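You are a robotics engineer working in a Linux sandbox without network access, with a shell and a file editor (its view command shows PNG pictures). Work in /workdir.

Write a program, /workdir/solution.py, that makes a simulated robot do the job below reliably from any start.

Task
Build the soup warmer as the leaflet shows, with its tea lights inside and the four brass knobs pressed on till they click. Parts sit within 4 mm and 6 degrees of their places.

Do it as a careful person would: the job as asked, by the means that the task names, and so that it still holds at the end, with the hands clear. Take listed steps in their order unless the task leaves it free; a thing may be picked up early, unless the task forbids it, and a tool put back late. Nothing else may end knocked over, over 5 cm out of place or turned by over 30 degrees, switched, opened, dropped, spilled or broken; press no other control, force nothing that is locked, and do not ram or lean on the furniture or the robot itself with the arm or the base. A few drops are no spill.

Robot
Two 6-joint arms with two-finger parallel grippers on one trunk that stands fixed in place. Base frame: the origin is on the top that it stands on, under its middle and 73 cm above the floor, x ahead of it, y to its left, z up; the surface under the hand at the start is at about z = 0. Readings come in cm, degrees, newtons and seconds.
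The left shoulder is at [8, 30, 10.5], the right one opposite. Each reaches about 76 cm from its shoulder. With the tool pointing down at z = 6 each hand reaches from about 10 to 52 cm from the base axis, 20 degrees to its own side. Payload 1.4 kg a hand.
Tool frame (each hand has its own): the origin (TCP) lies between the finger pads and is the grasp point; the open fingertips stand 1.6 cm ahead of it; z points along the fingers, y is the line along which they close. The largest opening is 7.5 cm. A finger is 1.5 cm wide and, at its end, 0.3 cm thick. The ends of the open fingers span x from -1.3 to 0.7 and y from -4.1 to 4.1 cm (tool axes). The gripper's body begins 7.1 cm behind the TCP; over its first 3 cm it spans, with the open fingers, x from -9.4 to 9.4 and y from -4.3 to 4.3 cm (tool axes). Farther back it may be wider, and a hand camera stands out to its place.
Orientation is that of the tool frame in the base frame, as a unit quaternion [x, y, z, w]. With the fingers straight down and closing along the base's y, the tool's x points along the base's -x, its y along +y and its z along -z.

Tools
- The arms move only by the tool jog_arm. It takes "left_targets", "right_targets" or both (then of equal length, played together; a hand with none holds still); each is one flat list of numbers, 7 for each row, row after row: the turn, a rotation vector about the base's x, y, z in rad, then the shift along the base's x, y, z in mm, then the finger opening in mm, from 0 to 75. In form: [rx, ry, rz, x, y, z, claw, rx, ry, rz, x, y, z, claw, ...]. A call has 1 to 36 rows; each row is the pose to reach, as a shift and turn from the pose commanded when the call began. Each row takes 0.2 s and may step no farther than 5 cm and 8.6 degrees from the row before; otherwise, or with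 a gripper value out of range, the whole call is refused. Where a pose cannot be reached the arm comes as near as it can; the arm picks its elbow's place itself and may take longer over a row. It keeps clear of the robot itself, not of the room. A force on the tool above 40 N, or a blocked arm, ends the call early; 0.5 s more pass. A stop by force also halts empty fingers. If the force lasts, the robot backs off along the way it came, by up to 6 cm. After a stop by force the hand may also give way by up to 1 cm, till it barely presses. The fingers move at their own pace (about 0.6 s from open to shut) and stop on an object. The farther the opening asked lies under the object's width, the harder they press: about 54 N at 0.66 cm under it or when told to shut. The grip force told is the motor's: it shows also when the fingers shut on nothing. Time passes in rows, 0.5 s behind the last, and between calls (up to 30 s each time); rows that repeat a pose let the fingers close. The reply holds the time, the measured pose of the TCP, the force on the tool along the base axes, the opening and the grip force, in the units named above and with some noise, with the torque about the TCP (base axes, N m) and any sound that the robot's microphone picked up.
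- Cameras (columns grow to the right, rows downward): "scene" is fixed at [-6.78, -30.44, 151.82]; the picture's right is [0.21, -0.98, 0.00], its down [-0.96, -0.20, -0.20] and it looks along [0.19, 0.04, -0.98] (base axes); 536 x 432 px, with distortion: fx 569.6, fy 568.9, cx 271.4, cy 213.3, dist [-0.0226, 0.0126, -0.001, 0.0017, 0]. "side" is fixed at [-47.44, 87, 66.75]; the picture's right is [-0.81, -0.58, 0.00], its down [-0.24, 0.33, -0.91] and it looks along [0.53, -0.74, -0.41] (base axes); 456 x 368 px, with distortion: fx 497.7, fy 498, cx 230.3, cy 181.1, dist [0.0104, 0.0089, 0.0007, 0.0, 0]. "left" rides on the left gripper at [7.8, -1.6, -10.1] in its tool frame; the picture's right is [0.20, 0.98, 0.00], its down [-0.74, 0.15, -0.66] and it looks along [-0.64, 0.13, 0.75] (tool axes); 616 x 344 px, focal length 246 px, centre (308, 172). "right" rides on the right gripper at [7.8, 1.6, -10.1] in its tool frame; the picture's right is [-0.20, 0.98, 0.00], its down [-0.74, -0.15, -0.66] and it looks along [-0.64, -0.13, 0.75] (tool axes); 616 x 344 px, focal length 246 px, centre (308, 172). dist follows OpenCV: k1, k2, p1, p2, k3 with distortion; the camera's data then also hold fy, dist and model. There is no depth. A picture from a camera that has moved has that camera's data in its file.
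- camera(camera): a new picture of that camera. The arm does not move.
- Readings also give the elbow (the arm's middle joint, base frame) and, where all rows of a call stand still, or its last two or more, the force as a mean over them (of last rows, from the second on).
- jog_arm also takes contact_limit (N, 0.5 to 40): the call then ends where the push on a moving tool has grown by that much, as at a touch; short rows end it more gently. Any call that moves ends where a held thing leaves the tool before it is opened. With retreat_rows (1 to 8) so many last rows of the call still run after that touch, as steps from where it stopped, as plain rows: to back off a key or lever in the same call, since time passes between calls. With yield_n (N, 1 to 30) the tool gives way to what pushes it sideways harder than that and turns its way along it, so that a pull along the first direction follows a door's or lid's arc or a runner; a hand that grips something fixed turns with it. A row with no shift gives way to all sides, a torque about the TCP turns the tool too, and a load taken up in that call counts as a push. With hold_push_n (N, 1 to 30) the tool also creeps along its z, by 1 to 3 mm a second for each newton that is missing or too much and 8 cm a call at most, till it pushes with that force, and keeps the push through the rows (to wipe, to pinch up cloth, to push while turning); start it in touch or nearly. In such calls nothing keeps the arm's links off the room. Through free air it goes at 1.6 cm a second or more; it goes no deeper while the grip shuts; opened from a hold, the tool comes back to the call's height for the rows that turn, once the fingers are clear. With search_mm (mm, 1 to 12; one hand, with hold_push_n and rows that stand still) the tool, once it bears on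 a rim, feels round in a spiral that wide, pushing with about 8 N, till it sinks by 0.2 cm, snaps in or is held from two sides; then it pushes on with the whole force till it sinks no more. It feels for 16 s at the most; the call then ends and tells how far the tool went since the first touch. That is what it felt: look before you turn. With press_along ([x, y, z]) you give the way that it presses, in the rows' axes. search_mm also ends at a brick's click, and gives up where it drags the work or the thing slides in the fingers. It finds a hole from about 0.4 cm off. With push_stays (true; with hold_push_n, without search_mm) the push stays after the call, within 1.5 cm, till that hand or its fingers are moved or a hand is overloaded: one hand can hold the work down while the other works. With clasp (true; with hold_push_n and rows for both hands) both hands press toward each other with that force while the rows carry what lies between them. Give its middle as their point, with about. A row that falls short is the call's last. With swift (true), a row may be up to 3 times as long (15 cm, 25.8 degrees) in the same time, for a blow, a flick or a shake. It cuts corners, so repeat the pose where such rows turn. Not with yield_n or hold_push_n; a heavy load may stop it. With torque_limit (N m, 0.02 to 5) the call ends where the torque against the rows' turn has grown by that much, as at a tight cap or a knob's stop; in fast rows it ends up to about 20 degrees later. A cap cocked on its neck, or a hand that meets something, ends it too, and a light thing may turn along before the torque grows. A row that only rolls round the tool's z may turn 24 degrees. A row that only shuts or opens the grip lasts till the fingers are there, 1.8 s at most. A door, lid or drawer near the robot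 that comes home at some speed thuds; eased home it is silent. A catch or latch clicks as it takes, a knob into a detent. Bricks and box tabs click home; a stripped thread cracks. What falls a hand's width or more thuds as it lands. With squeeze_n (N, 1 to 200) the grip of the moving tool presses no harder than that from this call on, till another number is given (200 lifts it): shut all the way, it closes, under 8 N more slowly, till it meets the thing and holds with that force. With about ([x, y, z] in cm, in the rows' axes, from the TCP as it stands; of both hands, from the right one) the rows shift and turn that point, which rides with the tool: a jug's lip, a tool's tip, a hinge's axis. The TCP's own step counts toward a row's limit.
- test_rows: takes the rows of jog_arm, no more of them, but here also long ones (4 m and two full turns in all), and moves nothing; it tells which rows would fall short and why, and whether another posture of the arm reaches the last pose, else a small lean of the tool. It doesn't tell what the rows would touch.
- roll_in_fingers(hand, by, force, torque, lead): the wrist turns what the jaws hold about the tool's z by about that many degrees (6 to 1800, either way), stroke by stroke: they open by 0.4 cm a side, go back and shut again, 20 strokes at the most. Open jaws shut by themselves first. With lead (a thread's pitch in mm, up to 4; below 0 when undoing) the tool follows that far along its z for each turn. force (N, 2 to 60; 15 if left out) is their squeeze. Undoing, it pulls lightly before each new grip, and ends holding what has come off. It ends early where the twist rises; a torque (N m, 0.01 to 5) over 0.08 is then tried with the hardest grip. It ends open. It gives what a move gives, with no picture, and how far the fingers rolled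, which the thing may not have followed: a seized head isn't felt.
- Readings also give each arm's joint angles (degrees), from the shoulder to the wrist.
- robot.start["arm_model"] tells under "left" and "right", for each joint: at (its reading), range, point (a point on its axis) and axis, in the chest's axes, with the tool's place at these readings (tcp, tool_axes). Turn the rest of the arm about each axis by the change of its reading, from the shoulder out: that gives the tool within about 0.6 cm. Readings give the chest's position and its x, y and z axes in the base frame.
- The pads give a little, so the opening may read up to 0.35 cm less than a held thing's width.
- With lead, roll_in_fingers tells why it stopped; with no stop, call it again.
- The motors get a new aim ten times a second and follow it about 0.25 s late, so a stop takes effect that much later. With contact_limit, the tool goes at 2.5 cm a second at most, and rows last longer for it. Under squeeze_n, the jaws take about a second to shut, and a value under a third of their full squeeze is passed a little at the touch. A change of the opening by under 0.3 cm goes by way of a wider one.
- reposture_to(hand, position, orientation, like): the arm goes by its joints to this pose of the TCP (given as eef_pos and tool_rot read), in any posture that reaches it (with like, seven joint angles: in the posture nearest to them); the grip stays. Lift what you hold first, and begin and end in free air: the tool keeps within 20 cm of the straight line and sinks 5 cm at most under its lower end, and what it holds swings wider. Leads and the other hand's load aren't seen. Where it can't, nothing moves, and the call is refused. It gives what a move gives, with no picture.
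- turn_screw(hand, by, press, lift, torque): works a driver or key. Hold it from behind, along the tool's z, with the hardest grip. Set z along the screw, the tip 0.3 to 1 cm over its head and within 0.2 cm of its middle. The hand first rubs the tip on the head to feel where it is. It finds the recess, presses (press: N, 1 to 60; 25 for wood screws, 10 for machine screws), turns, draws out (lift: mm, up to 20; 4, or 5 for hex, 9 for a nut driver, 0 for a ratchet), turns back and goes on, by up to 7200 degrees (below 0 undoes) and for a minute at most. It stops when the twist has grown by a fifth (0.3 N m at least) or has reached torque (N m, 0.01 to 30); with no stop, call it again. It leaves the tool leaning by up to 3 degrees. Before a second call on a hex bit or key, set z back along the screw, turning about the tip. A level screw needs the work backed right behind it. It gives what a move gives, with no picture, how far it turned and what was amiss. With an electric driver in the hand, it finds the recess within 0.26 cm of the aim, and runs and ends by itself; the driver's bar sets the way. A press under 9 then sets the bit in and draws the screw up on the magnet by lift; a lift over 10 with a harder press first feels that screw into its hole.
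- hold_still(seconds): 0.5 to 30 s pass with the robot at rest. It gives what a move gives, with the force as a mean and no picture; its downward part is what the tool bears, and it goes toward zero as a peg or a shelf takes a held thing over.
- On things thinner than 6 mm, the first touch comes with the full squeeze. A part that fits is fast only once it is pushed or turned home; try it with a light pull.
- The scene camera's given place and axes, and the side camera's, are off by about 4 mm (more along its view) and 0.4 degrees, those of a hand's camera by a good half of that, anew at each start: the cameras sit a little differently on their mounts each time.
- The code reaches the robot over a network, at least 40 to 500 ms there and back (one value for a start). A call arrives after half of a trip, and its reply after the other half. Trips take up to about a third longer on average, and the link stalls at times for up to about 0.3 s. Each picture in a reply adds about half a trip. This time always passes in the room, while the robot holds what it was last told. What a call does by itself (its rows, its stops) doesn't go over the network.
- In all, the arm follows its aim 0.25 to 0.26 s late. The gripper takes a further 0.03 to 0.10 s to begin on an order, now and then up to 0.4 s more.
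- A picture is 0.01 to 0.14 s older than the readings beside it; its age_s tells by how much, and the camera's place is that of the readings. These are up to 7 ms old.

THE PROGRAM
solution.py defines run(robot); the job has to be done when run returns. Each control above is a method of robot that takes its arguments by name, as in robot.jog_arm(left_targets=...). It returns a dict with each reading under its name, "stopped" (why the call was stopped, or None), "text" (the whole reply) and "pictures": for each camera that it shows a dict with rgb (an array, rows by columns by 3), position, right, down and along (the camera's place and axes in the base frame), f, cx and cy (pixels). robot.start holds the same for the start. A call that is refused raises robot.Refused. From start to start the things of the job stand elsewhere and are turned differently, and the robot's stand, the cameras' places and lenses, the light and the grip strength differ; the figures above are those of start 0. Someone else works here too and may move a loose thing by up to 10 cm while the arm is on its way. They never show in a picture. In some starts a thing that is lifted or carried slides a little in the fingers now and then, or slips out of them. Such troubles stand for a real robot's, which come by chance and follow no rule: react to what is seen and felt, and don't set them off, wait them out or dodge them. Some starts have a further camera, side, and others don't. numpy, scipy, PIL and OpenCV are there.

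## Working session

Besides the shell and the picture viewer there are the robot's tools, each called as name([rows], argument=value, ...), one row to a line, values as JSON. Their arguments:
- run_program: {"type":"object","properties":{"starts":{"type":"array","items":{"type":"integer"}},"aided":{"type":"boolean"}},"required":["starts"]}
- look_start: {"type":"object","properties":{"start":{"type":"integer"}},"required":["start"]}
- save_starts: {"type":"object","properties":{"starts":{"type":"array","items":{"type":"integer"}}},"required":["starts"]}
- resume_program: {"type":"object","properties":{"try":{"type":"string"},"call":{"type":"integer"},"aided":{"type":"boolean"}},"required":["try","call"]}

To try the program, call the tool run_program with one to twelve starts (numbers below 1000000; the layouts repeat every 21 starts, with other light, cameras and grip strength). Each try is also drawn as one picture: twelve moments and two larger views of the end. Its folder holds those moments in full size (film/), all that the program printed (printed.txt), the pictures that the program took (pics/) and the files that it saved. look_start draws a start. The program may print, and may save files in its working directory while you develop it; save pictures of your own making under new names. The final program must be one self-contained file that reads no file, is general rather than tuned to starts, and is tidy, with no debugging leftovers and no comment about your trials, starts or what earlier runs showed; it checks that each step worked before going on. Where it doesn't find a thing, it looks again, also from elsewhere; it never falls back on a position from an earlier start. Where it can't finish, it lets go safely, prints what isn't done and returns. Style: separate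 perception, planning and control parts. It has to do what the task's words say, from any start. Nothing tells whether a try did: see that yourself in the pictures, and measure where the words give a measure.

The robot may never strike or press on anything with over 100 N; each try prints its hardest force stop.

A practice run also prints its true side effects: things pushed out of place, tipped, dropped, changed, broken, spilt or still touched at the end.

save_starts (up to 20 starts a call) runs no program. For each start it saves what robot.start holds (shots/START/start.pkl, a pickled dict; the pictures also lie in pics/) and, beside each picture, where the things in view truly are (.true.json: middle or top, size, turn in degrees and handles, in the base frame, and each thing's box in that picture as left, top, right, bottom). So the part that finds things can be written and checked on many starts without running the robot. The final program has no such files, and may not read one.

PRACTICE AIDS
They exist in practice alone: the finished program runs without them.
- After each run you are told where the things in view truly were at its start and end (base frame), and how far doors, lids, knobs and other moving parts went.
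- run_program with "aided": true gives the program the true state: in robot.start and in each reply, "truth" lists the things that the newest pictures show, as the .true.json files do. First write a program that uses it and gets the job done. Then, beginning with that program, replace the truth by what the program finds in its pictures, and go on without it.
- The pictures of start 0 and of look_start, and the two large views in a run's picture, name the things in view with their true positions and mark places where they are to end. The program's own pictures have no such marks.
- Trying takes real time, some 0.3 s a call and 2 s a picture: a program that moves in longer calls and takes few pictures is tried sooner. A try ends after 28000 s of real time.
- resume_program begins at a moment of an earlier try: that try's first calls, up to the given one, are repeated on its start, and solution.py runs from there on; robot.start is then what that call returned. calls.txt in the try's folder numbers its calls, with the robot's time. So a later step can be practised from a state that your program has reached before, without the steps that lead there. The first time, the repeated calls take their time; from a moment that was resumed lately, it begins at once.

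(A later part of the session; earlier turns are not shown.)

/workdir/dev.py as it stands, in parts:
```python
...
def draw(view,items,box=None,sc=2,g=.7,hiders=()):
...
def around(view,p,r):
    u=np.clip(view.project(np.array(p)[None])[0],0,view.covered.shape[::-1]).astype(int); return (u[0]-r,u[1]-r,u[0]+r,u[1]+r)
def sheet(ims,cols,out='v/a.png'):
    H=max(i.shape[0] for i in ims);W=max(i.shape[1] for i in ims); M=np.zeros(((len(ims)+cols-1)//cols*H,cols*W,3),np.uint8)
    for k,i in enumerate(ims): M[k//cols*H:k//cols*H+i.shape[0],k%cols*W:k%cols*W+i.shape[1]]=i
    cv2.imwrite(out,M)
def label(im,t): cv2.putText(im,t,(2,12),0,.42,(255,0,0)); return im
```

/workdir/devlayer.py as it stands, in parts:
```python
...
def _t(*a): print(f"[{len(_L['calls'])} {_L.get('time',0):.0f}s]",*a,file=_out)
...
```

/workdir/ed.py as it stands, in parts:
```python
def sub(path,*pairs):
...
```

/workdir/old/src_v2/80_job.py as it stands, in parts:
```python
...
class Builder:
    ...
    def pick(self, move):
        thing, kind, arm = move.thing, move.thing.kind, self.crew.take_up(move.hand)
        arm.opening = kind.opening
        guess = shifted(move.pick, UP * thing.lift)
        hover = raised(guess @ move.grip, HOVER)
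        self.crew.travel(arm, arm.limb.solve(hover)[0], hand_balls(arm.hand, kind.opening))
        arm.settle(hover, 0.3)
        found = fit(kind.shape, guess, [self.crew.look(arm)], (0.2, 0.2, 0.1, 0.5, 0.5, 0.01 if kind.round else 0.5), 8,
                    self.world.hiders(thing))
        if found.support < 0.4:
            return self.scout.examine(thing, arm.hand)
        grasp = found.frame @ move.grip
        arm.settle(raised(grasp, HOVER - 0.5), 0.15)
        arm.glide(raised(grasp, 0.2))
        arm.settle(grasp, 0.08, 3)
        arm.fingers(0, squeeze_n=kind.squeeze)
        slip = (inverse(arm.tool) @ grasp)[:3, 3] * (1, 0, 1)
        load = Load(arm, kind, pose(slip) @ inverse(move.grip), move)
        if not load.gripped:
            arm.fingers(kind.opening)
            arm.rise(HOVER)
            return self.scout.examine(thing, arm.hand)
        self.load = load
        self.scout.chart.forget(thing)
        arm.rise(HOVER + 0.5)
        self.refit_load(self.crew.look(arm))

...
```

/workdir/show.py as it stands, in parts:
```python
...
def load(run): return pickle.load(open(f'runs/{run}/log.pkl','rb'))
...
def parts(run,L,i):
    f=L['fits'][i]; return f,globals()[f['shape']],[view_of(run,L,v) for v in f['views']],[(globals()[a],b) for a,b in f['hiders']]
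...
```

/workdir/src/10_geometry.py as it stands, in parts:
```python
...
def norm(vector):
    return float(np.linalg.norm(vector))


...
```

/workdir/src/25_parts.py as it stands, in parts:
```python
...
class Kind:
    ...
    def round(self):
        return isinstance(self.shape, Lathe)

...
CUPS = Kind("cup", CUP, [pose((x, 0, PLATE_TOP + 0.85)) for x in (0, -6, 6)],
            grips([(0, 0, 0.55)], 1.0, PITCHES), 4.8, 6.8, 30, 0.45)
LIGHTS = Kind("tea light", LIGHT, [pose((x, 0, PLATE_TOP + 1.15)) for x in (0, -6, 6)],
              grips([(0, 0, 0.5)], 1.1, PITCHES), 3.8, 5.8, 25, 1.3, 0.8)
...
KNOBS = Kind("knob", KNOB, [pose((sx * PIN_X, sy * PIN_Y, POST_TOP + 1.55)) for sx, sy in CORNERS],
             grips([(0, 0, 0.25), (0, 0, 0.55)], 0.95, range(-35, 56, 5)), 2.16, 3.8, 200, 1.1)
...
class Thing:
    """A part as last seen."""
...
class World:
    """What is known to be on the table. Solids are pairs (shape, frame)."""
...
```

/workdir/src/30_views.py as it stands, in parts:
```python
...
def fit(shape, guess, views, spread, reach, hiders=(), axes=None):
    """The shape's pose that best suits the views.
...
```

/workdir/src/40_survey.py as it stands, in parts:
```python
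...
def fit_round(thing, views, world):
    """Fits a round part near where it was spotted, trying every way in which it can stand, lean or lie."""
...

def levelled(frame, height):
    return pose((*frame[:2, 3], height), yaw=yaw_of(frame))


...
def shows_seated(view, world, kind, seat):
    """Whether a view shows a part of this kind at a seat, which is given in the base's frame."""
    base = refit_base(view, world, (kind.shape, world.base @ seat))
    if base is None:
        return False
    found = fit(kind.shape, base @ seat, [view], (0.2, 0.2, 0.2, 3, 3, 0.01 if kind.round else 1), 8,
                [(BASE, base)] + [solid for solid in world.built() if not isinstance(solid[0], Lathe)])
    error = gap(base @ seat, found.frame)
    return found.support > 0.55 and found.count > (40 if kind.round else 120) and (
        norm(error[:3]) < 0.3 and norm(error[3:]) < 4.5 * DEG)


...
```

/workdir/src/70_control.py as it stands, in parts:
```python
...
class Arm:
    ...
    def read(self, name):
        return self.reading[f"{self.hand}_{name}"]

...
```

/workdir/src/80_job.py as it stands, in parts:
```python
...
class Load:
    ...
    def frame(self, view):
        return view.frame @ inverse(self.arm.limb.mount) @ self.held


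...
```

```bash
cd /workdir; cat src/80_job.py
```

```text
# =====================================================================================
# THE JOB: moving the arms in turn
# =====================================================================================

class Crew:
    """The two arms, of which one works while the other rests, and the views from their cameras."""

    def __init__(self, robot):
        chest = np.array(robot.start["chest position"])
        self.limbs = {hand: Limb(hand, Chain(robot.start["arm_model"][hand], chest)) for hand in HANDS}
        self.arms = {hand: Arm(robot, limb) for hand, limb in self.limbs.items()}
        self.world = World([limb.chain.foot for limb in self.limbs.values()])
        self.robot, self.planner, self.active = robot, Planner(self.limbs, self.world), None

    def nearest_hand(self, place):
        return min(HANDS, key=lambda hand: norm(self.limbs[hand].chain.foot - place))

    def rest(self):
        if self.active:
            self.travel(self.active, self.planner.rests[self.active.hand], hand_balls(self.active.hand, self.active.opening))
        self.active = None

    def take_up(self, hand):
        """Gives the hand's arm, with the other one put to rest."""
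        if self.active is not self.arms[hand]:
            self.rest()
        self.active = self.arms[hand]
        return self.active

    def travel(self, arm, goal, balls, onward=()):
        """Goes to a posture by a free way, having made sure that the arm can go on to the onward postures."""
        barred = self.planner.barred[arm.hand]
        for _ in range(4):
            route = self.planner.path(arm.hand, arm.joints, goal, balls)
            refused = goal if route is None else arm.first_refused([*route, *onward])
            if refused is None:
                break
            barred.append(refused)
            if min(norm((refused - posture) * Planner.PACE) for posture in (goal, *onward)) < 5:
                raise NoWay(f"the {arm.hand} arm cannot get to a place")
        for posture in route:
            arm.sweep(posture)
        if not norm(arm.tool[:3, 3] - arm.limb.tool(goal)[:3, 3]) < 2.5:
            barred.append(goal)
            raise Trouble(f"the {arm.hand} arm did not get to a place")

    def mask_arms(self, view, border, own_hand=None):
        for hand, arm in self.arms.items():
            balls = hand_balls(hand, arm.width)
            centres, radii = body_balls(arm.limb, arm.joints[None], balls)
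            shown = slice(len(balls), len(balls) + 6) if hand == own_hand else slice(None)
            view.cover_balls(centres[0, shown], radii[shown] + border)
        return view

    def look(self, arm):
        picture = self.robot.camera(camera=arm.hand)["pictures"][arm.hand]
        view = hand_view(picture, arm.hand, arm.width)
        view.frame = arm.limb.tool(arm.limb.chain.solve(view.frame @ inverse(MOUNTS[arm.hand]))[0]) @ arm.limb.mount
        return self.mask_arms(view, 0.5, arm.hand)

    def overview(self):
        return self.mask_arms(View(self.robot.camera(camera="scene")["pictures"]["scene"]), 1.5)

    def tour(self, hand, target, ranges, marks, count, without=None):
        """Takes the hand's camera to that many different viewpoints in turn, and yields the views."""
        costs, postures, eyes = self.planner.viewpoints(hand, target, ranges, marks, without)
        for _ in range(count + 4 if len(costs) else 0):
            arm = self.take_up(hand)
            arm.opening = 7.5
            best = np.argmin(costs + np.linalg.norm((postures - arm.joints) * Planner.PACE, axis=1) / 60)
            costs = costs + 4 * np.exp(-(np.linalg.norm(unit(eyes - target) - unit(eyes[best] - target), axis=1) / 0.5) ** 2)
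            try:
                self.travel(arm, postures[best], hand_balls(hand, 7.5))
            except NoWay:
                continue
            yield self.look(arm)
            count -= 1
            if not count:
                return

    def close_views(self, hand, thing, count):
        """Yields views of a part from close by."""
        kind = thing.kind
        marks = carry(thing.frame, [kind.shape.high * (x, y, 1) * (0.7 if kind.round else 1) for x, y in CORNERS])
        return self.tour(hand, thing.frame[:3, 3], (6, 9, 13) if kind.round else (13, 17, 21), marks, count, thing)


# =====================================================================================
# THE JOB: finding out where things are
# =====================================================================================

class Scout:
    """Moves the cameras about to learn where things are."""

    def __init__(self, crew):
        self.crew, self.world, self.chart = crew, crew.world, Chart(crew.world)
        self.lookouts = None

    def survey(self):
        """Folds the arms away and maps the table from above."""
        crew, world, views = self.crew, self.world, [self.crew.overview()]
        for arm in crew.arms.values():
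            arm.sweep(arm.joints - (0, 15 * DEG, 0, 0, 0, 0))
        for swivel in (0, 35, 60, -15):
            for arm in crew.arms.values():
                arm.sweep(FOLDED + SWIVEL * swivel)
            views.append(crew.overview())
            world.base = find_base(views)
            if world.base is not None and find_stock(views, world):
                break
        else:
            raise Trouble("the base, the grate or the tiles were not found")
        crew.planner.choose_rests()
        for hand, arm in crew.arms.items():
            arm.sweep(crew.planner.rests[hand])
        for view in views + [crew.overview()]:
            self.chart.add(view, 0.5)

    def calibrate(self):
        """Lets each arm learn its errors from sightings of the base."""
        world, limbs = self.world, self.crew.limbs
        base = world.base
        for hand, limb in limbs.items():
            views = []
            for view in self.crew.tour(hand, base[:3, 3] + UP * 5, (14, 18, 23), np.zeros((0, 3)), 9):
                spread, reach = ((1, 1, 1, 2, 2, 2), 20) if len(views) > 1 else ((3, 3, 3, 10, 10, 10), 30)
                found = fit(BASE, world.base, [view], spread, reach, world.parts())
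                if found.support > 0.6:
                    views.append((view, limb.solve(view.frame @ inverse(limb.mount))[0]))
                    limb.note(views[-1][1], view.frame, found)
                    world.base = calibrate(list(limbs.values()), base)
                if len(views) == 6:
                    break
            if len(views) < 3:
                raise Trouble(f"the {hand} camera did not find the base")
            for view, joints in views[::2]:
                view.frame = limb.tool(joints) @ limb.mount
                self.chart.add(view, 0.4)
            self.chart.add(self.crew.overview(), 0.3)

    def examine(self, thing, hand):
        """Fits a part's pose in two views from close by, or finds that it is not there."""
        kind, world = thing.kind, self.world
        views = list(self.crew.close_views(hand, thing, 2))
        if not views:
            return self.chart.reject(thing)
        world.boards = [refit_board(board, views, world) for board in world.boards]
        found = (fit_round if kind.round else fit_level)(thing, views, world)
        there = found.support > 0.55 and found.count > 40
        if there:
            level = thing.frame[2, 3]
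            if kind.round:
                leaning = 8 * DEG < tilt_of(found.frame) % (90 * DEG) < 82 * DEG
                level = (found.frame if leaning else resting(kind, found.frame[:3, 3], found.frame[:3, :3], world))[2, 3]
            thing.examined, thing.lift = hand, found.frame[2, 3] - level
            thing.frame = shifted(found.frame, -UP * thing.lift)
        else:
            if thing.examined:
                self.miss(kind, thing.frame[:3, 3])
            self.chart.reject(thing)
        for view in views:
            self.chart.add(view, 0.6)

    def confirm(self, kind, index, seat, hand):
        """Enters a part as seated if a view shows it so, or else as lying loose."""
        crew, thing = self.crew, Thing(kind, self.world.base @ seat, hand)
        for view in itertools.chain([crew.look(crew.take_up(hand))], crew.close_views(hand, thing, 3)):
            if shows_seated(view, self.world, kind, seat):
                self.world.seated[kind, index] = seat
                return self.chart.list_spots()
        self.world.loose.append(thing)
        self.examine(thing, hand)

    def find_base_anew(self):
        self.crew.rest()
        found = find_base([self.crew.overview()])
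        if found is not None:
            self.world.base = min(found @ GRATES.spins, key=lambda frame: norm(gap(self.world.base, frame)[3:]))

    def miss(self, kind, place):
        """Notes that a part has gone from a place, so that the search for it begins there."""
        self.lookouts = self.look_round(kind, place)

    def look_round(self, kind, place=None):
        """Yields views of the whole table: from above, then from the hands."""
        crew = self.crew
        crew.rest()
        yield crew.overview()
        targets = [self.world.middle + (x, y, 0) for x in (-30, -14, 2, 20) for y in range(-48, 49, 16)]
        while targets:
            costs = [-self.chart.unseen(kind if kind.round else CUPS, target) + (0 if place is None else norm(target - place) / 30)
                     for target in targets]
            target = targets.pop(np.argmin(costs))
            yield from crew.tour(crew.nearest_hand(target), target, (16, 22), target + circle(6) * 6 + UP, 1)

    def search(self, kind):
        """Looks round until something of this kind shows up; after a round in vain, fainter signs count."""
        self.lookouts = self.lookouts or self.look_round(kind)
        for view in self.lookouts:
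            self.chart.add(view, 0.85)
            grate = find_grate([view]) if kind is GRATES else None
            if grate is not None:
                self.world.loose.append(Thing(kind, grate))
            if any(not thing.examined for thing in self.world.of_kind(kind)):
                return
        self.lookouts, self.chart.rejected = None, []
        self.chart.lenience += 0.12
        self.chart.list_spots()
        raise Trouble(f"no {kind.name} was found")


# =====================================================================================
# THE JOB: handling the parts
# =====================================================================================

@dataclass
class Load:
    """A part in a hand, its pose in the tool's frame, and the move that it is on."""

    arm: Arm
    kind: Kind
    held: np.ndarray
    move: Move
    seat: np.ndarray = None   # in the base's frame, once the part is over it

    @property
    def balls(self):
        return np.vstack([hand_balls(self.arm.hand, self.kind.width), held_balls(self.kind.shape, self.held)])

    @property
    def gripped(self):
        return abs(self.arm.width + 0.1 - self.kind.width) < min(0.4, self.kind.width / 2)

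    def frame(self, view):
        return view.frame @ inverse(self.arm.limb.mount) @ self.held


class Builder:
    """Brings the parts to their seats one by one."""

    DITHER = [(0, 0), (0, 0), (0.1, 0.1), (-0.1, -0.1), (0.1, -0.1), (-0.1, 0.1), (0.25, 0), (-0.25, 0), (0, 0.2), (0, -0.2)]

    def __init__(self, robot):
        self.crew = Crew(robot)
        self.world, self.planner, self.scout = self.crew.world, self.crew.planner, Scout(self.crew)
        self.load, self.base_lost = None, False

    def pick(self, move):
        thing, kind, arm = move.thing, move.thing.kind, self.crew.take_up(move.hand)
        arm.opening = kind.opening
        guess = shifted(move.pick, UP * thing.lift)
        hover = raised(guess @ move.grip, HOVER)
        self.crew.travel(arm, arm.limb.solve(hover)[0], hand_balls(arm.hand, kind.opening), arm.limb.solve(guess @ move.grip))
        arm.settle(hover, 0.3)
        found = fit(kind.shape, guess, [self.crew.look(arm)], (0.2, 0.2, 0.1, 0.5, 0.5, 0.01 if kind.round else 0.5), 8,
                    self.world.hiders(thing))
        if found.support < 0.45:
            return self.scout.examine(thing, arm.hand)
        grasp = found.frame @ move.grip
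        arm.settle(raised(grasp, HOVER - 0.5), 0.15)
        arm.glide(raised(grasp, 0.2))
        arm.settle(grasp, 0.08, 3)
        if norm(arm.step_to(grasp)[:3]) > 0.3:
            self.planner.barred[arm.hand].append(arm.joints)
            arm.rise(HOVER)
            return self.scout.examine(thing, arm.hand)
        arm.fingers(0, squeeze_n=kind.squeeze)
        slip = (inverse(arm.tool) @ grasp)[:3, 3] * (1, 0, 1)
        load = Load(arm, kind, pose(slip) @ inverse(move.grip), move)
        if not load.gripped:
            arm.fingers(kind.opening)
            arm.rise(HOVER)
            return self.scout.examine(thing, arm.hand)
        self.load = load
        self.scout.chart.forget(thing)
        arm.rise(HOVER + 0.5)
        self.refit_load(self.crew.look(arm))

    def refit_load(self, view):
        load = self.load
        if not load.gripped:
            raise Trouble(f"a {load.kind.name} slipped out of the fingers")
        load.held = fit_held(load.kind.shape, load.held, view, view.frame @ inverse(load.arm.limb.mount), self.world)

    def sight_load(self):
        """Refits the load in the hand and the base under it; gives the base's pose and the load's on the base."""
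        view = self.crew.look(self.load.arm)
        self.refit_load(view)
        part = self.load.frame(view)
        base = refit_base(view, self.world, (self.load.kind.shape, part))
        if base is None:
            self.base_lost = True
            raise Trouble("the base is not where it was")
        return base, inverse(base) @ part

    def over_seat(self, base, height, dither=(0, 0)):
        """The tool pose that holds the load at a height over its seat."""
        return base @ self.load.seat @ pose((*dither, height)) @ inverse(self.load.held)

    def line_up(self, base, dither):
        """Steers the load by sight to just over its seat; gives the base's pose as last seen."""
        arm, height = self.load.arm, self.load.kind.entry + 0.4
        for _ in range(3):
            aim = self.over_seat(base, height, dither)
            arm.settle(aim, 0.1)
            base, part = self.sight_load()
            note("over", gap(shifted(self.load.seat, UP * height), part))
            if norm(gap(aim, self.over_seat(base, height, dither))[:3]) < 0.15:
                break
        arm.settle(self.over_seat(base, height - 0.1, dither))
        return base

    def lower(self, base, dither):
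        """Lowers the load into its seat stage by stage; tells whether it was seen to follow all the way."""
        arm, kind = self.load.arm, self.load.kind
        for height in sorted({max(kind.entry - depth, kind.drop - 0.15) for depth in (0.7, 2.2, 9)}, reverse=True):
            aim = self.over_seat(base, height, dither)
            arm.glide(aim, 0.3 if height > kind.entry - 1 else 0.7)
            if arm.step_to(aim)[2] < -0.2:
                arm.glide(aim, 0.3)
            base, part = self.sight_load()
            foot, dither = highest_foot(kind, inverse(self.load.seat) @ part), (0, 0)
            note("in", gap(self.load.seat, part), round(height, 2), round(foot, 2))
            if foot > min(max(height, 0) + 0.6, kind.entry - 0.2):
                return False
        return True

    def seat(self, index):
        load, world = self.load, self.world
        arm, kind = load.arm, load.kind
        self.planner.daring = 0.3
        costs, places = self.planner.seatings(arm.hand, kind, index, inverse(load.held)[None])
        if not np.isfinite(costs[0]):
            raise Trouble(f"a {kind.name} cannot be seated as it is held")
        goal = places[0] @ inverse(load.held)
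        hover = shifted(goal, UP * (kind.entry + 2))
        self.crew.travel(arm, arm.limb.solve(hover)[0], load.balls, arm.limb.solve(goal))
        load.seat, arm.clicked = inverse(world.base) @ places[0], False
        arm.settle(hover, 0.3)
        for dither in self.DITHER:
            if self.lower(self.line_up(self.sight_load()[0], dither), dither):
                break
            arm.glide(self.over_seat(world.base, kind.entry + 0.8), 0.7)
        else:
            raise Trouble(f"a {kind.name} does not go into its seat")
        if kind is KNOBS:
            for force in (22, 30, 30):
                if not arm.clicked:
                    arm.press(force)
            if not arm.clicked:
                raise Trouble("a knob did not click")
        self.let_go(kind.width + 0.8)
        self.scout.confirm(kind, index, load.seat, arm.hand)

    def let_go(self, opening):
        arm, self.load = self.load.arm, None
        arm.fingers(opening)
        arm.rise(HOVER + 0.5)

    def set_down(self, place):
        load = self.load
        arm, kind, goal = load.arm, load.kind, place @ inverse(load.held)
        self.crew.travel(arm, arm.limb.solve(raised(goal, HOVER))[0], load.balls)
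        arm.settle(raised(goal, 1), 0.15)
        arm.settle(goal, 0.1, 2)
        self.let_go(kind.opening)
        self.world.loose.append(Thing(kind, place, arm.hand))
        self.scout.examine(self.world.loose[-1], arm.hand)

    def advance(self, kind):
        """Does the next thing that brings a part of this kind nearer to one of its empty seats."""
        things, indices = self.world.of_kind(kind), self.world.empty_seats(kind)
        unknown = [thing for thing in things if not thing.examined]
        move = self.planner.next_move(things, indices) if things else None
        if move is None and unknown:
            self.scout.examine(unknown[0], self.crew.nearest_hand(unknown[0].frame[:3, 3]))
        elif move is None and len(things) < len(indices):
            self.scout.search(kind)
        elif move is None:
            raise Trouble(f"a {kind.name} lies where it cannot be gripped")
        elif move.thing.examined != move.hand:
            self.scout.examine(move.thing, move.hand)
        else:
            self.pick(move)
            if self.load and move.index is None:
                self.set_down(move.place)
            elif self.load:
                self.seat(move.index)

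    def recover(self):
        """After a setback: backs off, and puts back what is held or looks what has become of it."""
        arm, load = self.crew.active, self.load
        if load and load.gripped:
            arm.rise(max(HOVER, load.kind.entry + 1))
            self.set_down(shifted(load.move.pick, UP * 0.1))
        elif load:
            self.let_go(load.kind.width + 0.8)
            self.scout.miss(load.kind, arm.tool[:3, 3] * (1, 1, 0))
            if load.seat is not None and load.kind is not KNOBS:
                self.scout.confirm(load.kind, load.move.index, load.seat, arm.hand)
        elif arm:
            arm.rise(HOVER)
        if self.base_lost:
            self.base_lost = False
            self.scout.find_base_anew()

    def fill(self, kind):
        """Seats all parts of a kind, or gives up after too many setbacks."""
        setbacks, step = [], True
        self.scout.lookouts, self.scout.chart.lenience = None, 0
        for _ in range(20 * len(kind.seats)):
            if not self.world.empty_seats(kind):
                return
            try:
                if step:
                    self.advance(kind)
                else:
                    self.recover()
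                step = True
            except NoWay:
                step = not self.load
            except Trouble as trouble:
                step = False
                setbacks.append(trouble)
                if len(setbacks) > 6:
                    raise
        raise Trouble(f"a {kind.name} took too many tries")

    def build(self):
        self.scout.survey()
        self.scout.calibrate()
        for kind in BUILD_ORDER:
            self.fill(kind)

    def stand_down(self):
        """Sets down what may still be held, and takes the hands away."""
        for step in (self.recover, self.crew.rest) if self.load else (self.crew.rest,):
            try:
                step()
            except Trouble as trouble:
                print(f"While standing down: {trouble}.")


def run(robot):
    builder = Builder(robot)
    try:
        builder.build()
    except Trouble as trouble:
        missing = [f"{len(builder.world.empty_seats(kind))} x {kind.name}" for kind in BUILD_ORDER if builder.world.empty_seats(kind)]
        print(f"Not done, because {trouble}. Still to be fitted: {', '.join(missing)}.")
    builder.stand_down()
```

```bash
cd /workdir; cat devlayer.py mk.sh tr.sh t_exam.py t_pick.py show.py ed.py
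```

```text
# ---------------- development layer ----------------
import pickle,time,traceback,sys
np.set_printoptions(precision=2,suppress=True,linewidth=200)
_L={'calls':[],'fits':[],'notes':[],'states':[]}; _quiet=[0]; _job=[None]; _out=open('trace.txt','w',buffering=1)
_names={id(v):k for k,v in list(globals().items()) if isinstance(v,Shape)}
def _t(*a): print(f"[{len(_L['calls'])} {_L.get('time',0):.0f}s]",*a,file=_out)
def note(tag,*a):
    a=[np.r_[x[:3]*10,x[3:]/DEG].round(1) if isinstance(x,np.ndarray) and x.shape==(6,) else x for x in a]; _t('   .',tag,*a)
class _Robot:
    def __init__(s,r): s.r=r; s.start=r.start; _L['start']={k:v for k,v in r.start.items() if k!='pictures'}
    def __getattr__(s,n):
        if n in('Refused',): return getattr(s.r,n)
        if n.startswith('__'): raise AttributeError(n)
        def f(**k):
            r=getattr(s.r,n)(**k); e={a:b for a,b in r.items() if a!='pictures'}; _L['calls'].append((n,k,e)); _L['time']=r.get('time_s',_L.get('time',0))
            if 'truth' in r: _L['truth']=r['truth']
            if n=='camera':
                for c,p in r['pictures'].items(): p['id']=(len(_L['calls']),c); e['picture']={a:b for a,b in p.items() if a!='rgb'}
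            elif n=='test_rows':
                if 'every row' not in r['text']: _t('   ? ',r['text'][r['text'].find('(row'):][:70])
            else:
                x=[l[:200] for l in r['text'].split('\n') if not l.startswith(('head pan','stops so far','time','left_','right_','chest','left joints','right joints'))]
                o={a:b for a,b in k.items() if 'targets' not in a}
                if x or o or r['stopped']:
                    h='left' if 'left_targets' in k else 'right'; _t('   |',o,x,'STOP '+str(r['stopped']) if r['stopped'] else '',r.get(h+'_force'),r.get(h+'_grip_width'),r.get(h+'_finger_force'))
            return r
        return f
_vi=View.__init__
def _vinit(s,p,*a,**k): _vi(s,p,*a,**k); s.id=p.get('id')
View.__init__=_vinit
_fit=fit
def _pv(v): return (v.id,v.frame,cv2.imencode('.png',v.covered)[1])
def _logfit(shape,guess,views,spread,reach,hiders,F,axes=None):
    _L['fits'].append(dict(n=len(_L['calls']),shape=_names[id(shape)],guess=guess,spread=spread,reach=reach,hiders=[(_names[id(a)],b) for a,b in hiders],F=tuple(F),axes=axes,views=[_pv(v) for v in views]))
    g=gap(guess,F.frame); _t(f"   f{len(_L['fits'])-1}",_names[id(shape)],f"sup {F.support:.2f} n{F.count} d{F.doubt*10:.1f} at",F.frame[:3,3],f"T{tilt_of(F.frame)/DEG:.0f} moved",np.r_[g[:3]*10,g[3:]/DEG].round(1))
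def fit(shape,guess,views,spread,reach,hiders=(),axes=None):
    F=_fit(shape,guess,views,spread,reach,hiders,axes)
    if not _quiet[0]: _logfit(shape,guess,views,spread,reach,hiders,F,axes)
    return F
_fr=fit_round
def fit_round(thing,views,world):
    _quiet[0]+=1; F=_fr(thing,views,world); _quiet[0]-=1; _logfit(thing.kind.shape,thing.frame,views,None,None,world.hiders(thing),F); return F
def _d(x):
    if isinstance(x,Thing): return f"{x.kind.name}{x.frame[:3,3].round(1)}T{tilt_of(x.frame)/DEG:.0f}{x.examined[:1]}"
    if isinstance(x,Move): return f"{x.hand} {_d(x.thing)} c{x.cost:.1f} ->{x.index} {x.place[:3,3].round(1)}T{tilt_of(x.place)/DEG:.0f} pitch{angle_between((x.pick@x.grip)[:3,2],-UP)/DEG:.0f}"
    if isinstance(x,(Load,)): return x.kind.name
    if isinstance(x,Kind): return x.name
    if isinstance(x,Arm): return x.hand
    return str(x)[:40]
_TN={'candle cup':'cup','tea light':'tea light','long flower tile':'long tile','short flower tile':'short tile','warmer grate':'grate','brass corner knob':'knob','warmer base':'base'}
def _tr(kind,place):
    c=[t for t in _L.get('truth',[]) if _TN.get(t['name'])==kind]
    if not c: return ''
    t=min(c,key=lambda t:norm(np.array(t['centre'])-place)); return f"truth {t['centre']} y{t['yaw']} T{t['tilt']}"
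_KN={id(v):k for k,v in list(globals().items()) if isinstance(v,Kind)}
def _ws(w): return dict(base=w.base,middle=w.middle,boards=list(w.boards),fixtures=[(_names[id(a)],b) for a,b in w.fixtures],loose=[(_KN[id(t.kind)],t.frame,t.examined,t.lift) for t in w.loose],seated=[(_KN[id(k)],i,f) for (k,i),f in w.seated.items()])
_ca=Chart.add
def _cadd(s,view,trust): _L.setdefault('chart',[]).append((len(_L['calls']),_pv(view),trust,_ws(s.world),_L.get('truth'))); return _ca(s,view,trust)
Chart.add=_cadd
_bi=Builder.__init__
def _binit(s,r): _bi(s,r); _job[0]=s
Builder.__init__=_binit
def _wrap(C,n):
    f=getattr(C,n)
    def g(s,*a,**k):
        j=_job[0]; w=j.world; kind=j.load and j.load.kind
        if n in('advance','travel'): _L['states'].append((len(_L['calls']),n,_ws(w),{h:l.values for h,l in j.crew.limbs.items()},dict(j.planner.rests),(a[0].hand,a[0].joints,a[1],a[2]) if n=='travel' else _KN[id(a[0])]))
        else: _t(n,*[_d(x) for x in a if not isinstance(x,(np.ndarray,View))])
        try: return f(s,*a,**k)
        except Trouble as e:
            if not hasattr(e,'told'): e.told=1; _t('  TROUBLE',e); isinstance(e,NoWay) or _L['notes'].append(f"{len(_L['calls'])} {str(e)[:60]}")
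            raise
        finally:
            if n in('survey','calibrate') and w.base is not None: _t('   base',w.base[:3,3],round(yaw_of(w.base)/DEG,1),_tr('base',w.base[:3,3]),[round(r[0]/DEG) for r in j.planner.rests.values()],*map(_d,w.loose))
            if n=='calibrate':
                for l in j.crew.limbs.values(): _t('   cal',l.hand,len(l.sightings),'rms',np.sqrt(np.mean(l.misfits(w.base)**2)).round(2),l.offsets/DEG,l.values[12:15],l.values[18:21])
            if n in('examine','search'): k0=getattr(a[0],'kind',a[0]); _t('   ->',_tr(k0.name,a[0].frame[:3,3]) if n=='examine' else '',*[_d(t)+(f'{t.lift:+.2f}' if t.examined else '') for t in w.loose if t.kind is k0])
            if n=='seat': _t('   ->',_tr(kind.name,w.seat(kind,a[0])[:3,3]),'SEATED' if (kind,a[0]) in w.seated else 'NOT')
    setattr(C,n,g)
for _C in (Crew,Scout,Builder):
  for _n in ('survey','calibrate','examine','pick','seat','set_down','search','recover','miss','advance','travel','nudge','relocate','confirm','find_base_anew'):
    if _n in vars(_C): _wrap(_C,_n)
_run=run
def run(robot):
    t0=time.process_time()
    try: _run(_Robot(robot))
    except Exception: e=traceback.format_exc(); _t(e); print(e.strip().split('\n')[-1][-100:])
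    finally:
        pickle.dump(_L,open('log.pkl','wb')); w=_job[0].world
        print('seated',len(w.seated),'calls',len(_L['calls']),'time',_L.get('time'),'cpu',round(time.process_time()-t0),'|',' | '.join(_L['notes'])[:240])
#!/bin/bash
cd /workdir; cat src/*.py > solution.py; [ "$1" = final ] || cat devlayer.py $1 >> solution.py; python3 -m py_compile solution.py && python3 -m pyflakes solution.py 2>/dev/null | head
#!/bin/bash
# tr.sh run [from to width] : trace without fits and plain replies
grep -v -E '^\[[0-9]+ [0-9]+s\]    (f[0-9]+ |\. over|\| \{\} \[.stops so far[^]]*N.\] |\| \{.squeeze_n)' runs/$1/trace.txt | awk -v a=${2:-0} -v b=${3:-99999} '{n=substr($1,2)+0; if (n>=a && n<=b) { if ($0 ~ /out of reach, appr/) {if (!o) {sub(/.*row [0-9]+: /,"     REACH " n " "); sub(/\).*/,""); print}; o=1} else {o=0; print}}}' | sed -E 's/ [0-9]+s\]/]/; s/tea light/tl/g; s/ +/ /g; s/\[ /[/g' | cut -c1-${4:-150}
exec(open('show.py').read())
TN={'CUP':'candle cup','LIGHT':'tea light','KNOB':'brass corner knob'}; KK={'CUP':CUPS,'LIGHT':LIGHTS,'KNOB':KNOBS}
class W:
    def __init__(s,H,w): s.H=H; s.boards=w['boards']; s.base=w['base']
    hiders=lambda s,t:s.H
    ground=World.ground
res=[]
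for run in sorted(glob.glob(f'runs/{sys.argv[1]}*')):
    run=run[5:]; L=load(run); nf=0
    for i,f in enumerate(L['fits']):
        if f['reach'] is None and f['shape']==sys.argv[2]:
            T=[t for c in L['calls'][max(0,f['n']-12):f['n']] for t in c[2].get('truth',[]) if t['name']==TN[f['shape']] and norm(np.array(t['centre'][:2])-f['guess'][:2,3])<2.6]
            if not T:
                nf+=1
                if nf>8: continue
            _,S,V,H=parts(run,L,i); F=fit_round(Thing(KK[f['shape']],f['guess']),V,W(H,[s for s in L['states'] if s[0]<=f['n']][-1][2]))
            res.append((bool(T),round(F.support,2),F.count,round(tilt_of(F.frame)/DEG),T[-1]['tilt'] if T else None,run[9:],i))
print('true',[r[1:] for r in sorted(r for r in res if r[0])][:12],len([r for r in res if r[0]])); print('false',[r[1:] for r in sorted((r for r in res if not r[0]),reverse=True)][:10])
exec(open('show.py').read())
# t_pick.py prefix shape held|hover|exam  maxsup n  r scale
pre,shape,mode,mx,n,r,sc=sys.argv[1:8]; ims=[]; c=[]
for run in sorted(glob.glob(f'runs/{pre}*')):
    run=run[5:]; L=load(run); last=-99
    for i,f in enumerate(L['fits']):
        m='held' if f.get('axes') is not None and f['reach']==5 else 'exam' if f['reach'] is None else 'hover' if f['reach']==8 else ''
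        if f['shape']==shape and m==mode and eval(mx,{'s':f['F'][1]}) and f['n']-last>4: c.append((run,i)); last=f['n']
print(len(c)); rng=np.random.default_rng(1); c=[c[i] for i in sorted(rng.permutation(len(c))[:int(n)])]
for run,i in c:
    L=load(run); f,S,V,H=parts(run,L,i); F=f['F'][0]; v=V[0]; ims.append(label(draw(v,[(S,F)],around(v,F[:3,3],int(r)),float(sc),.75,H),f"{run[9:]} f{i} {f['F'][1]:.2f} T{tilt_of(F)/DEG:.0f}"))
sheet(ims,int(1500/(2*int(r)*float(sc))))
# show.py run fitnumbers... [r=radius] [c=cols] [s=scale]
exec(open('/workdir/dev.py').read())
def load(run): return pickle.load(open(f'runs/{run}/log.pkl','rb'))
def view_of(run,L,v):
    (n,c),frame,cov=v; off=L.get('offset',0); fs=sorted(glob.glob(f'runs/{run}/pics/*_{c}.png'),key=lambda f:int(f.split('/')[-1].split('_')[0]))
    fs=[f for f in fs if int(f.split('/')[-1].split('_')[0])>0]; ks=[i+1 for i,x in enumerate(L['calls']) if x[0]=='camera' and x[1]['camera']==c]
    p=dict(L['calls'][n-1][2]['picture']); p['rgb']=cv2.imread(fs[len(fs)-len(ks)+ks.index(n)])[:,:,::-1].copy(); V=View(p); V.frame=frame; V.covered=cv2.imdecode(cov,0); return V
def parts(run,L,i):
    f=L['fits'][i]; return f,globals()[f['shape']],[view_of(run,L,v) for v in f['views']],[(globals()[a],b) for a,b in f['hiders']]
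if __name__=='__main__' and sys.argv[0].endswith('show.py'):
    o=dict(a.split('=') for a in sys.argv[1:] if '=' in a); ims=[]; r=int(o.get('r',60)); sc=float(o.get('s',2.5))
    for a in [a for a in sys.argv[1:] if '=' not in a]:
        if 'start' in a: run=a; L=load(run); continue
        f,S,V,H=parts(run,L,int(a)); F=f['F'][0]
        for v in V: ims.append(label(draw(v,[(S,F)] if 'raw' not in o else [],around(v,F[:3,3],r) if r else None,sc,float(o.get('g',.8)),H),f"{a} {f['shape']} {f['F'][1]:.2f}"))
    sheet(ims,int(o.get('c',4)))
def sub(path,*pairs):
    p='/workdir/src/'+path if not path.endswith('layer.py') and '/' not in path else path; s=open(p).read()
    for a,b in zip(pairs[::2],pairs[1::2]):
        if isinstance(a,tuple):
            i=s.index(a[0]); j=s.index(a[1],i) if a[1] else len(s); s=s[:i]+b+s[j:]
        else:
            assert s.count(a)==1,(s.count(a),a); s=s.replace(a,b)
    open(p,'w').write(s)
```

```bash
cd /workdir; export OMP_NUM_THREADS=1; cat > t_exam2.py <<'EOF'
exec(open('show.py').read())
TN={'CUP':'candle cup','LIGHT':'tea light','KNOB':'brass corner knob'}; KK={'CUP':CUPS,'LIGHT':LIGHTS,'KNOB':KNOBS}
class W:
    def __init__(s,H,w): s.H=H; s.boards=w['boards']; s.base=w['base']
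    hiders=lambda s,t:s.H
    ground=World.ground
res=[]
for run in sorted(glob.glob(f'runs/{sys.argv[1]}*')):
    run=run[5:]; L=load(run); nf=0
    for i,f in enumerate(L['fits']):
        if f['reach'] is None and f['shape']==sys.argv[2]:
            T=[t for c in L['calls'][max(0,f['n']-12):f['n']] for t in c[2].get('truth',[]) if t['name']==TN[f['shape']] and norm(np.array(t['centre'][:2])-f['guess'][:2,3])<2.6]
            if not T: continue
            _,S,V,H=parts(run,L,i); F=fit_round(Thing(KK[f['shape']],f['guess']),V,W(H,[s for s in L['states'] if s[0]<=f['n']][-1][2]))
            res.append((F.support,run,i,S,V,H,F))
res.sort(key=lambda r:r[0]); ims=[]
print([round(r[0],2) for r in res])
for s,run,i,S,V,H,F in res[:4]:
    for v in V: ims.append(label(draw(v,[(S,F.frame)],around(v,F.frame[:3,3],55),3.3,.8,H),f"{run[9:]} f{i} {s:.2f}"))
sheet(ims,4)
EOF
ls runs | tail -15; python3 t_exam2.py 014 CUP
```

```text
010_start4
010_start8
011_start0
011_start1
011_start10
011_start12
011_start13
011_start2
011_start3
011_start4
011_start5
011_start8
012_start2
013_start2
014_start2Traceback (most recent call last):
  File "/workdir/t_exam2.py", line 9, in <module>
    run=run[5:]; L=load(run); nf=0
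                   ~~~~^^^^^
  File "<string>", line 3, in load
FileNotFoundError: [Errno 2] No such file or directory: 'runs/014_start2/log.pkl'
```

```bash
cd /workdir; export OMP_NUM_THREADS=1; python3 t_exam2.py 011 CUP
```

```text
[np.float64(0.47), np.float64(0.49), np.float64(0.51), np.float64(0.51), np.float64(0.56), np.float64(0.6), np.float64(0.6), np.float64(0.63), np.float64(0.64), np.float64(0.64), np.float64(0.66), np.float64(0.75), np.float64(0.76), np.float64(0.77), np.float64(0.77), np.float64(0.78), np.float64(0.8), np.float64(0.82), np.float64(0.83), np.float64(0.83), np.float64(0.83), np.float64(0.84), np.float64(0.85), np.float64(0.85), np.float64(0.86), np.float64(0.86), np.float64(0.87), np.float64(0.87), np.float64(0.88), np.float64(0.88), np.float64(0.89), np.float64(0.9), np.float64(0.9), np.float64(0.91), np.float64(0.92), np.float64(0.93), np.float64(0.93)]
```

View /workdir/v/a.png

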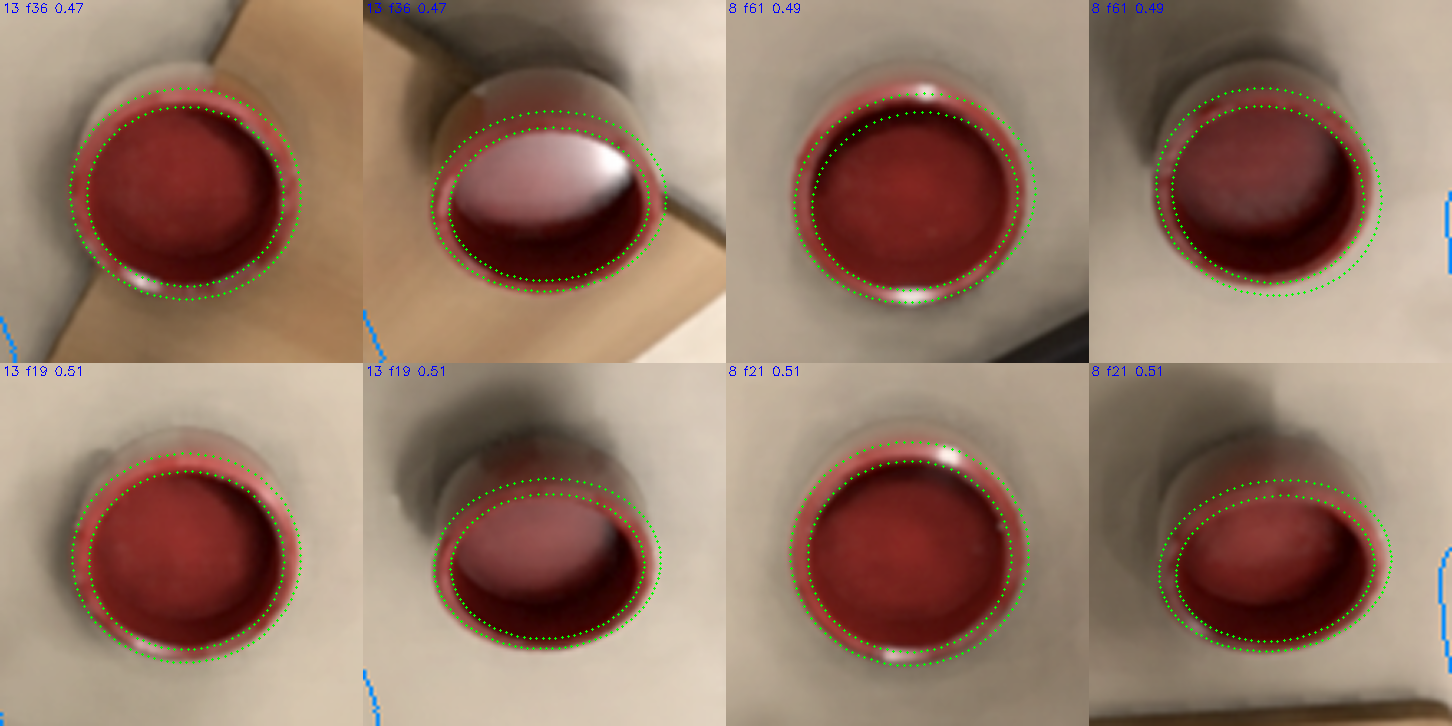

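```bash
cd /workdir; export OMP_NUM_THREADS=1; python3 - <<'EOF'
from ed import sub
sub('40_survey.py','''def levelled(frame, height):''','''def evidence(shape, frame, views, hiders):
    """How well the views bear out a pose when each may be a little off: the support and the count of edge points."""
    fits = [fit(shape, frame, [view], (0.15, 0.15, 0.15, 0.5, 0.5, 0.5), 5, hiders) for view in views]
    count = sum(found.count for found in fits)
    return sum(found.support * found.count for found in fits) / max(count, 1), count


def levelled(frame, height):''')
s=open('t_exam.py').read()
s=s.replace("res.append((bool(T),round(F.support,2),F.count,","e=evidence(S,F.frame,V,H); res.append((bool(T),round(float(e[0]),2),round(float(F.support),2),F.count,")
open('t_exam.py','w').write(s)
EOF
./mk.sh; (python3 t_exam.py 011 CUP > /tmp/a.txt &  python3 t_exam.py 011 LIGHT > /tmp/b.txt; wait); cat /tmp/a.txt /tmp/b.txt
```

```text
true [(0.57, 0.49, 374, 10, 0, '8', 61), (0.63, 0.6, 374, 5, 0, '5', 19), (0.8, 0.47, 374, 0, 0, '13', 36), (0.8, 0.75, 374, 3, 0, '0', 56), (0.81, 0.66, 374, 0, 0, '13', 53), (0.81, 0.77, 374, 3, 0, '0', 62), (0.82, 0.76, 374, 0, 0, '4', 23), (0.83, 0.64, 374, 8, 0, '12', 36), (0.83, 0.8, 374, 0, 0, '2', 21), (0.83, 0.82, 374, 0, 0, '1', 36), (0.84, 0.78, 374, 1, 0, '5', 59), (0.85, 0.51, 374, 0, 0, '8', 21)] 37
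false []
true [(0.65, 0.56, 160, 2, 0, '10', 111), (0.65, 0.6, 160, 4, 0, '8', 189), (0.65, 0.62, 160, 3, 0, '8', 177), (0.65, 0.62, 160, 4, 0, '8', 229), (0.66, 0.61, 160, 2, 0, '10', 174), (0.66, 0.61, 160, 4, 0, '8', 201), (0.66, 0.62, 160, 3, 0, '8', 157), (0.66, 0.63, 160, 3, 0, '8', 141), (0.66, 0.66, 160, 4, 0, '8', 121), (0.67, 0.59, 160, 3, 0, '8', 165), (0.67, 0.63, 160, 3, 0, '8', 181), (0.67, 0.63, 160, 4, 0, '8', 213)] 49
false [(0.56, 0.59, 36, 74, None, '12', 99), (0.56, 0.55, 35, 77, None, '2', 185), (0.46, 0.44, 99, 42, None, '2', 173), (0.43, 0.53, 54, 0, None, '2', 170), (0.41, 0.42, 80, 42, None, '5', 79), (0.41, 0.41, 81, 32, None, '13', 85), (0.39, 0.33, 155, 65, None, '1', 124), (0.39, 0.32, 113, 42, None, '13', 82), (0.36, 0.38, 87, 22, None, '1', 139), (0.36, 0.36, 129, 33, None, '12', 105)]
```

```bash
cd /workdir; export OMP_NUM_THREADS=1; python3 t_exam2.py 011 LIGHT | cut -c1-50
```

```text
[np.float64(0.56), np.float64(0.57), np.float64(0.
```

View /workdir/v/a.png

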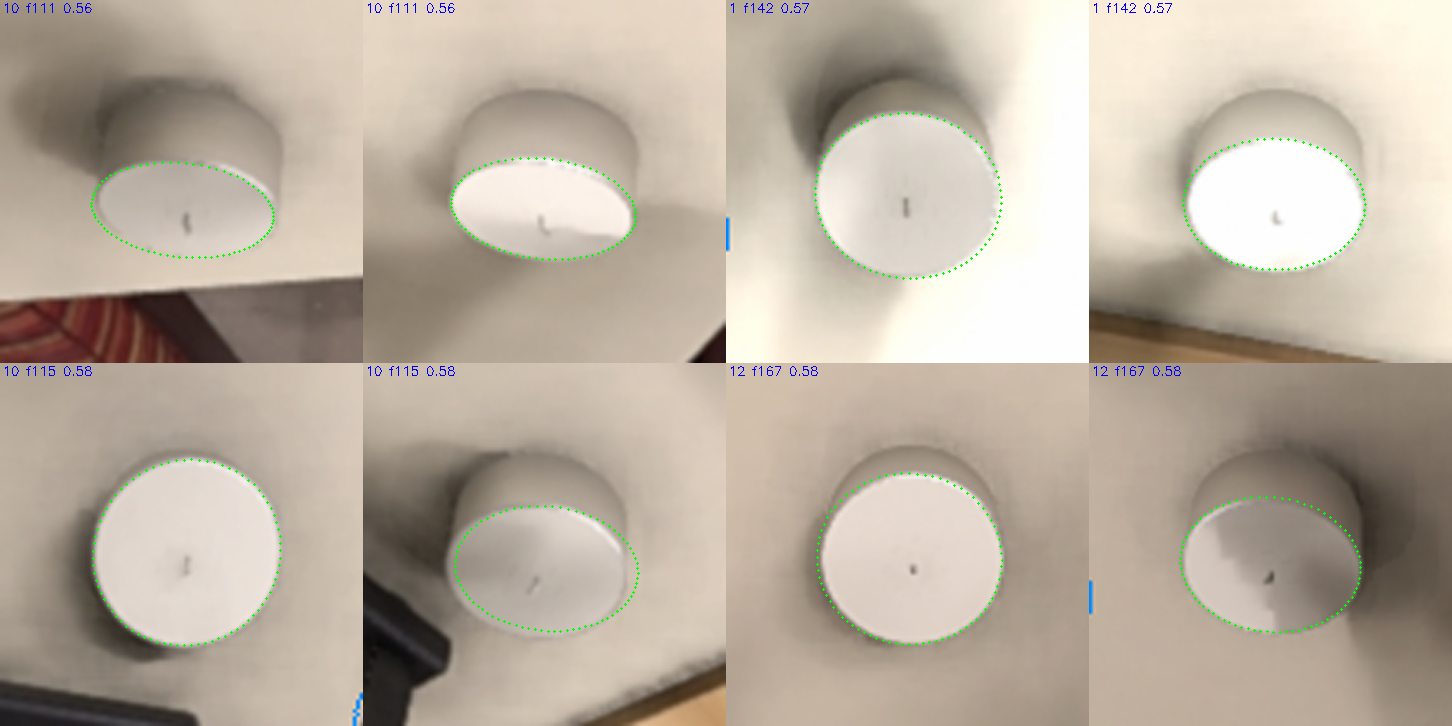

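```bash
cd /workdir; python3 - <<'EOF'
from ed import sub
sub('80_job.py','''        there = found.support > 0.55 and found.count > 40
        if there:
''','''        support, count = evidence(kind.shape, found.frame, views, world.hiders(thing))
        if support > 0.5 and count > 60:
''','if found.support < 0.45:','if found.support < 0.4:')
sub('40_survey.py','return found.support > 0.55 and found.count > (40','return found.support > 0.5 and found.count > (40')
sub('devlayer.py','''def _d(x):''','''_ev=evidence
def evidence(*a):
    _quiet[0]+=1; r=_ev(*a); _quiet[0]-=1; _t('   . evidence',round(r[0],2),r[1]); return r
def _d(x):''')
EOF
./mk.sh
```

```text
(no output)
```

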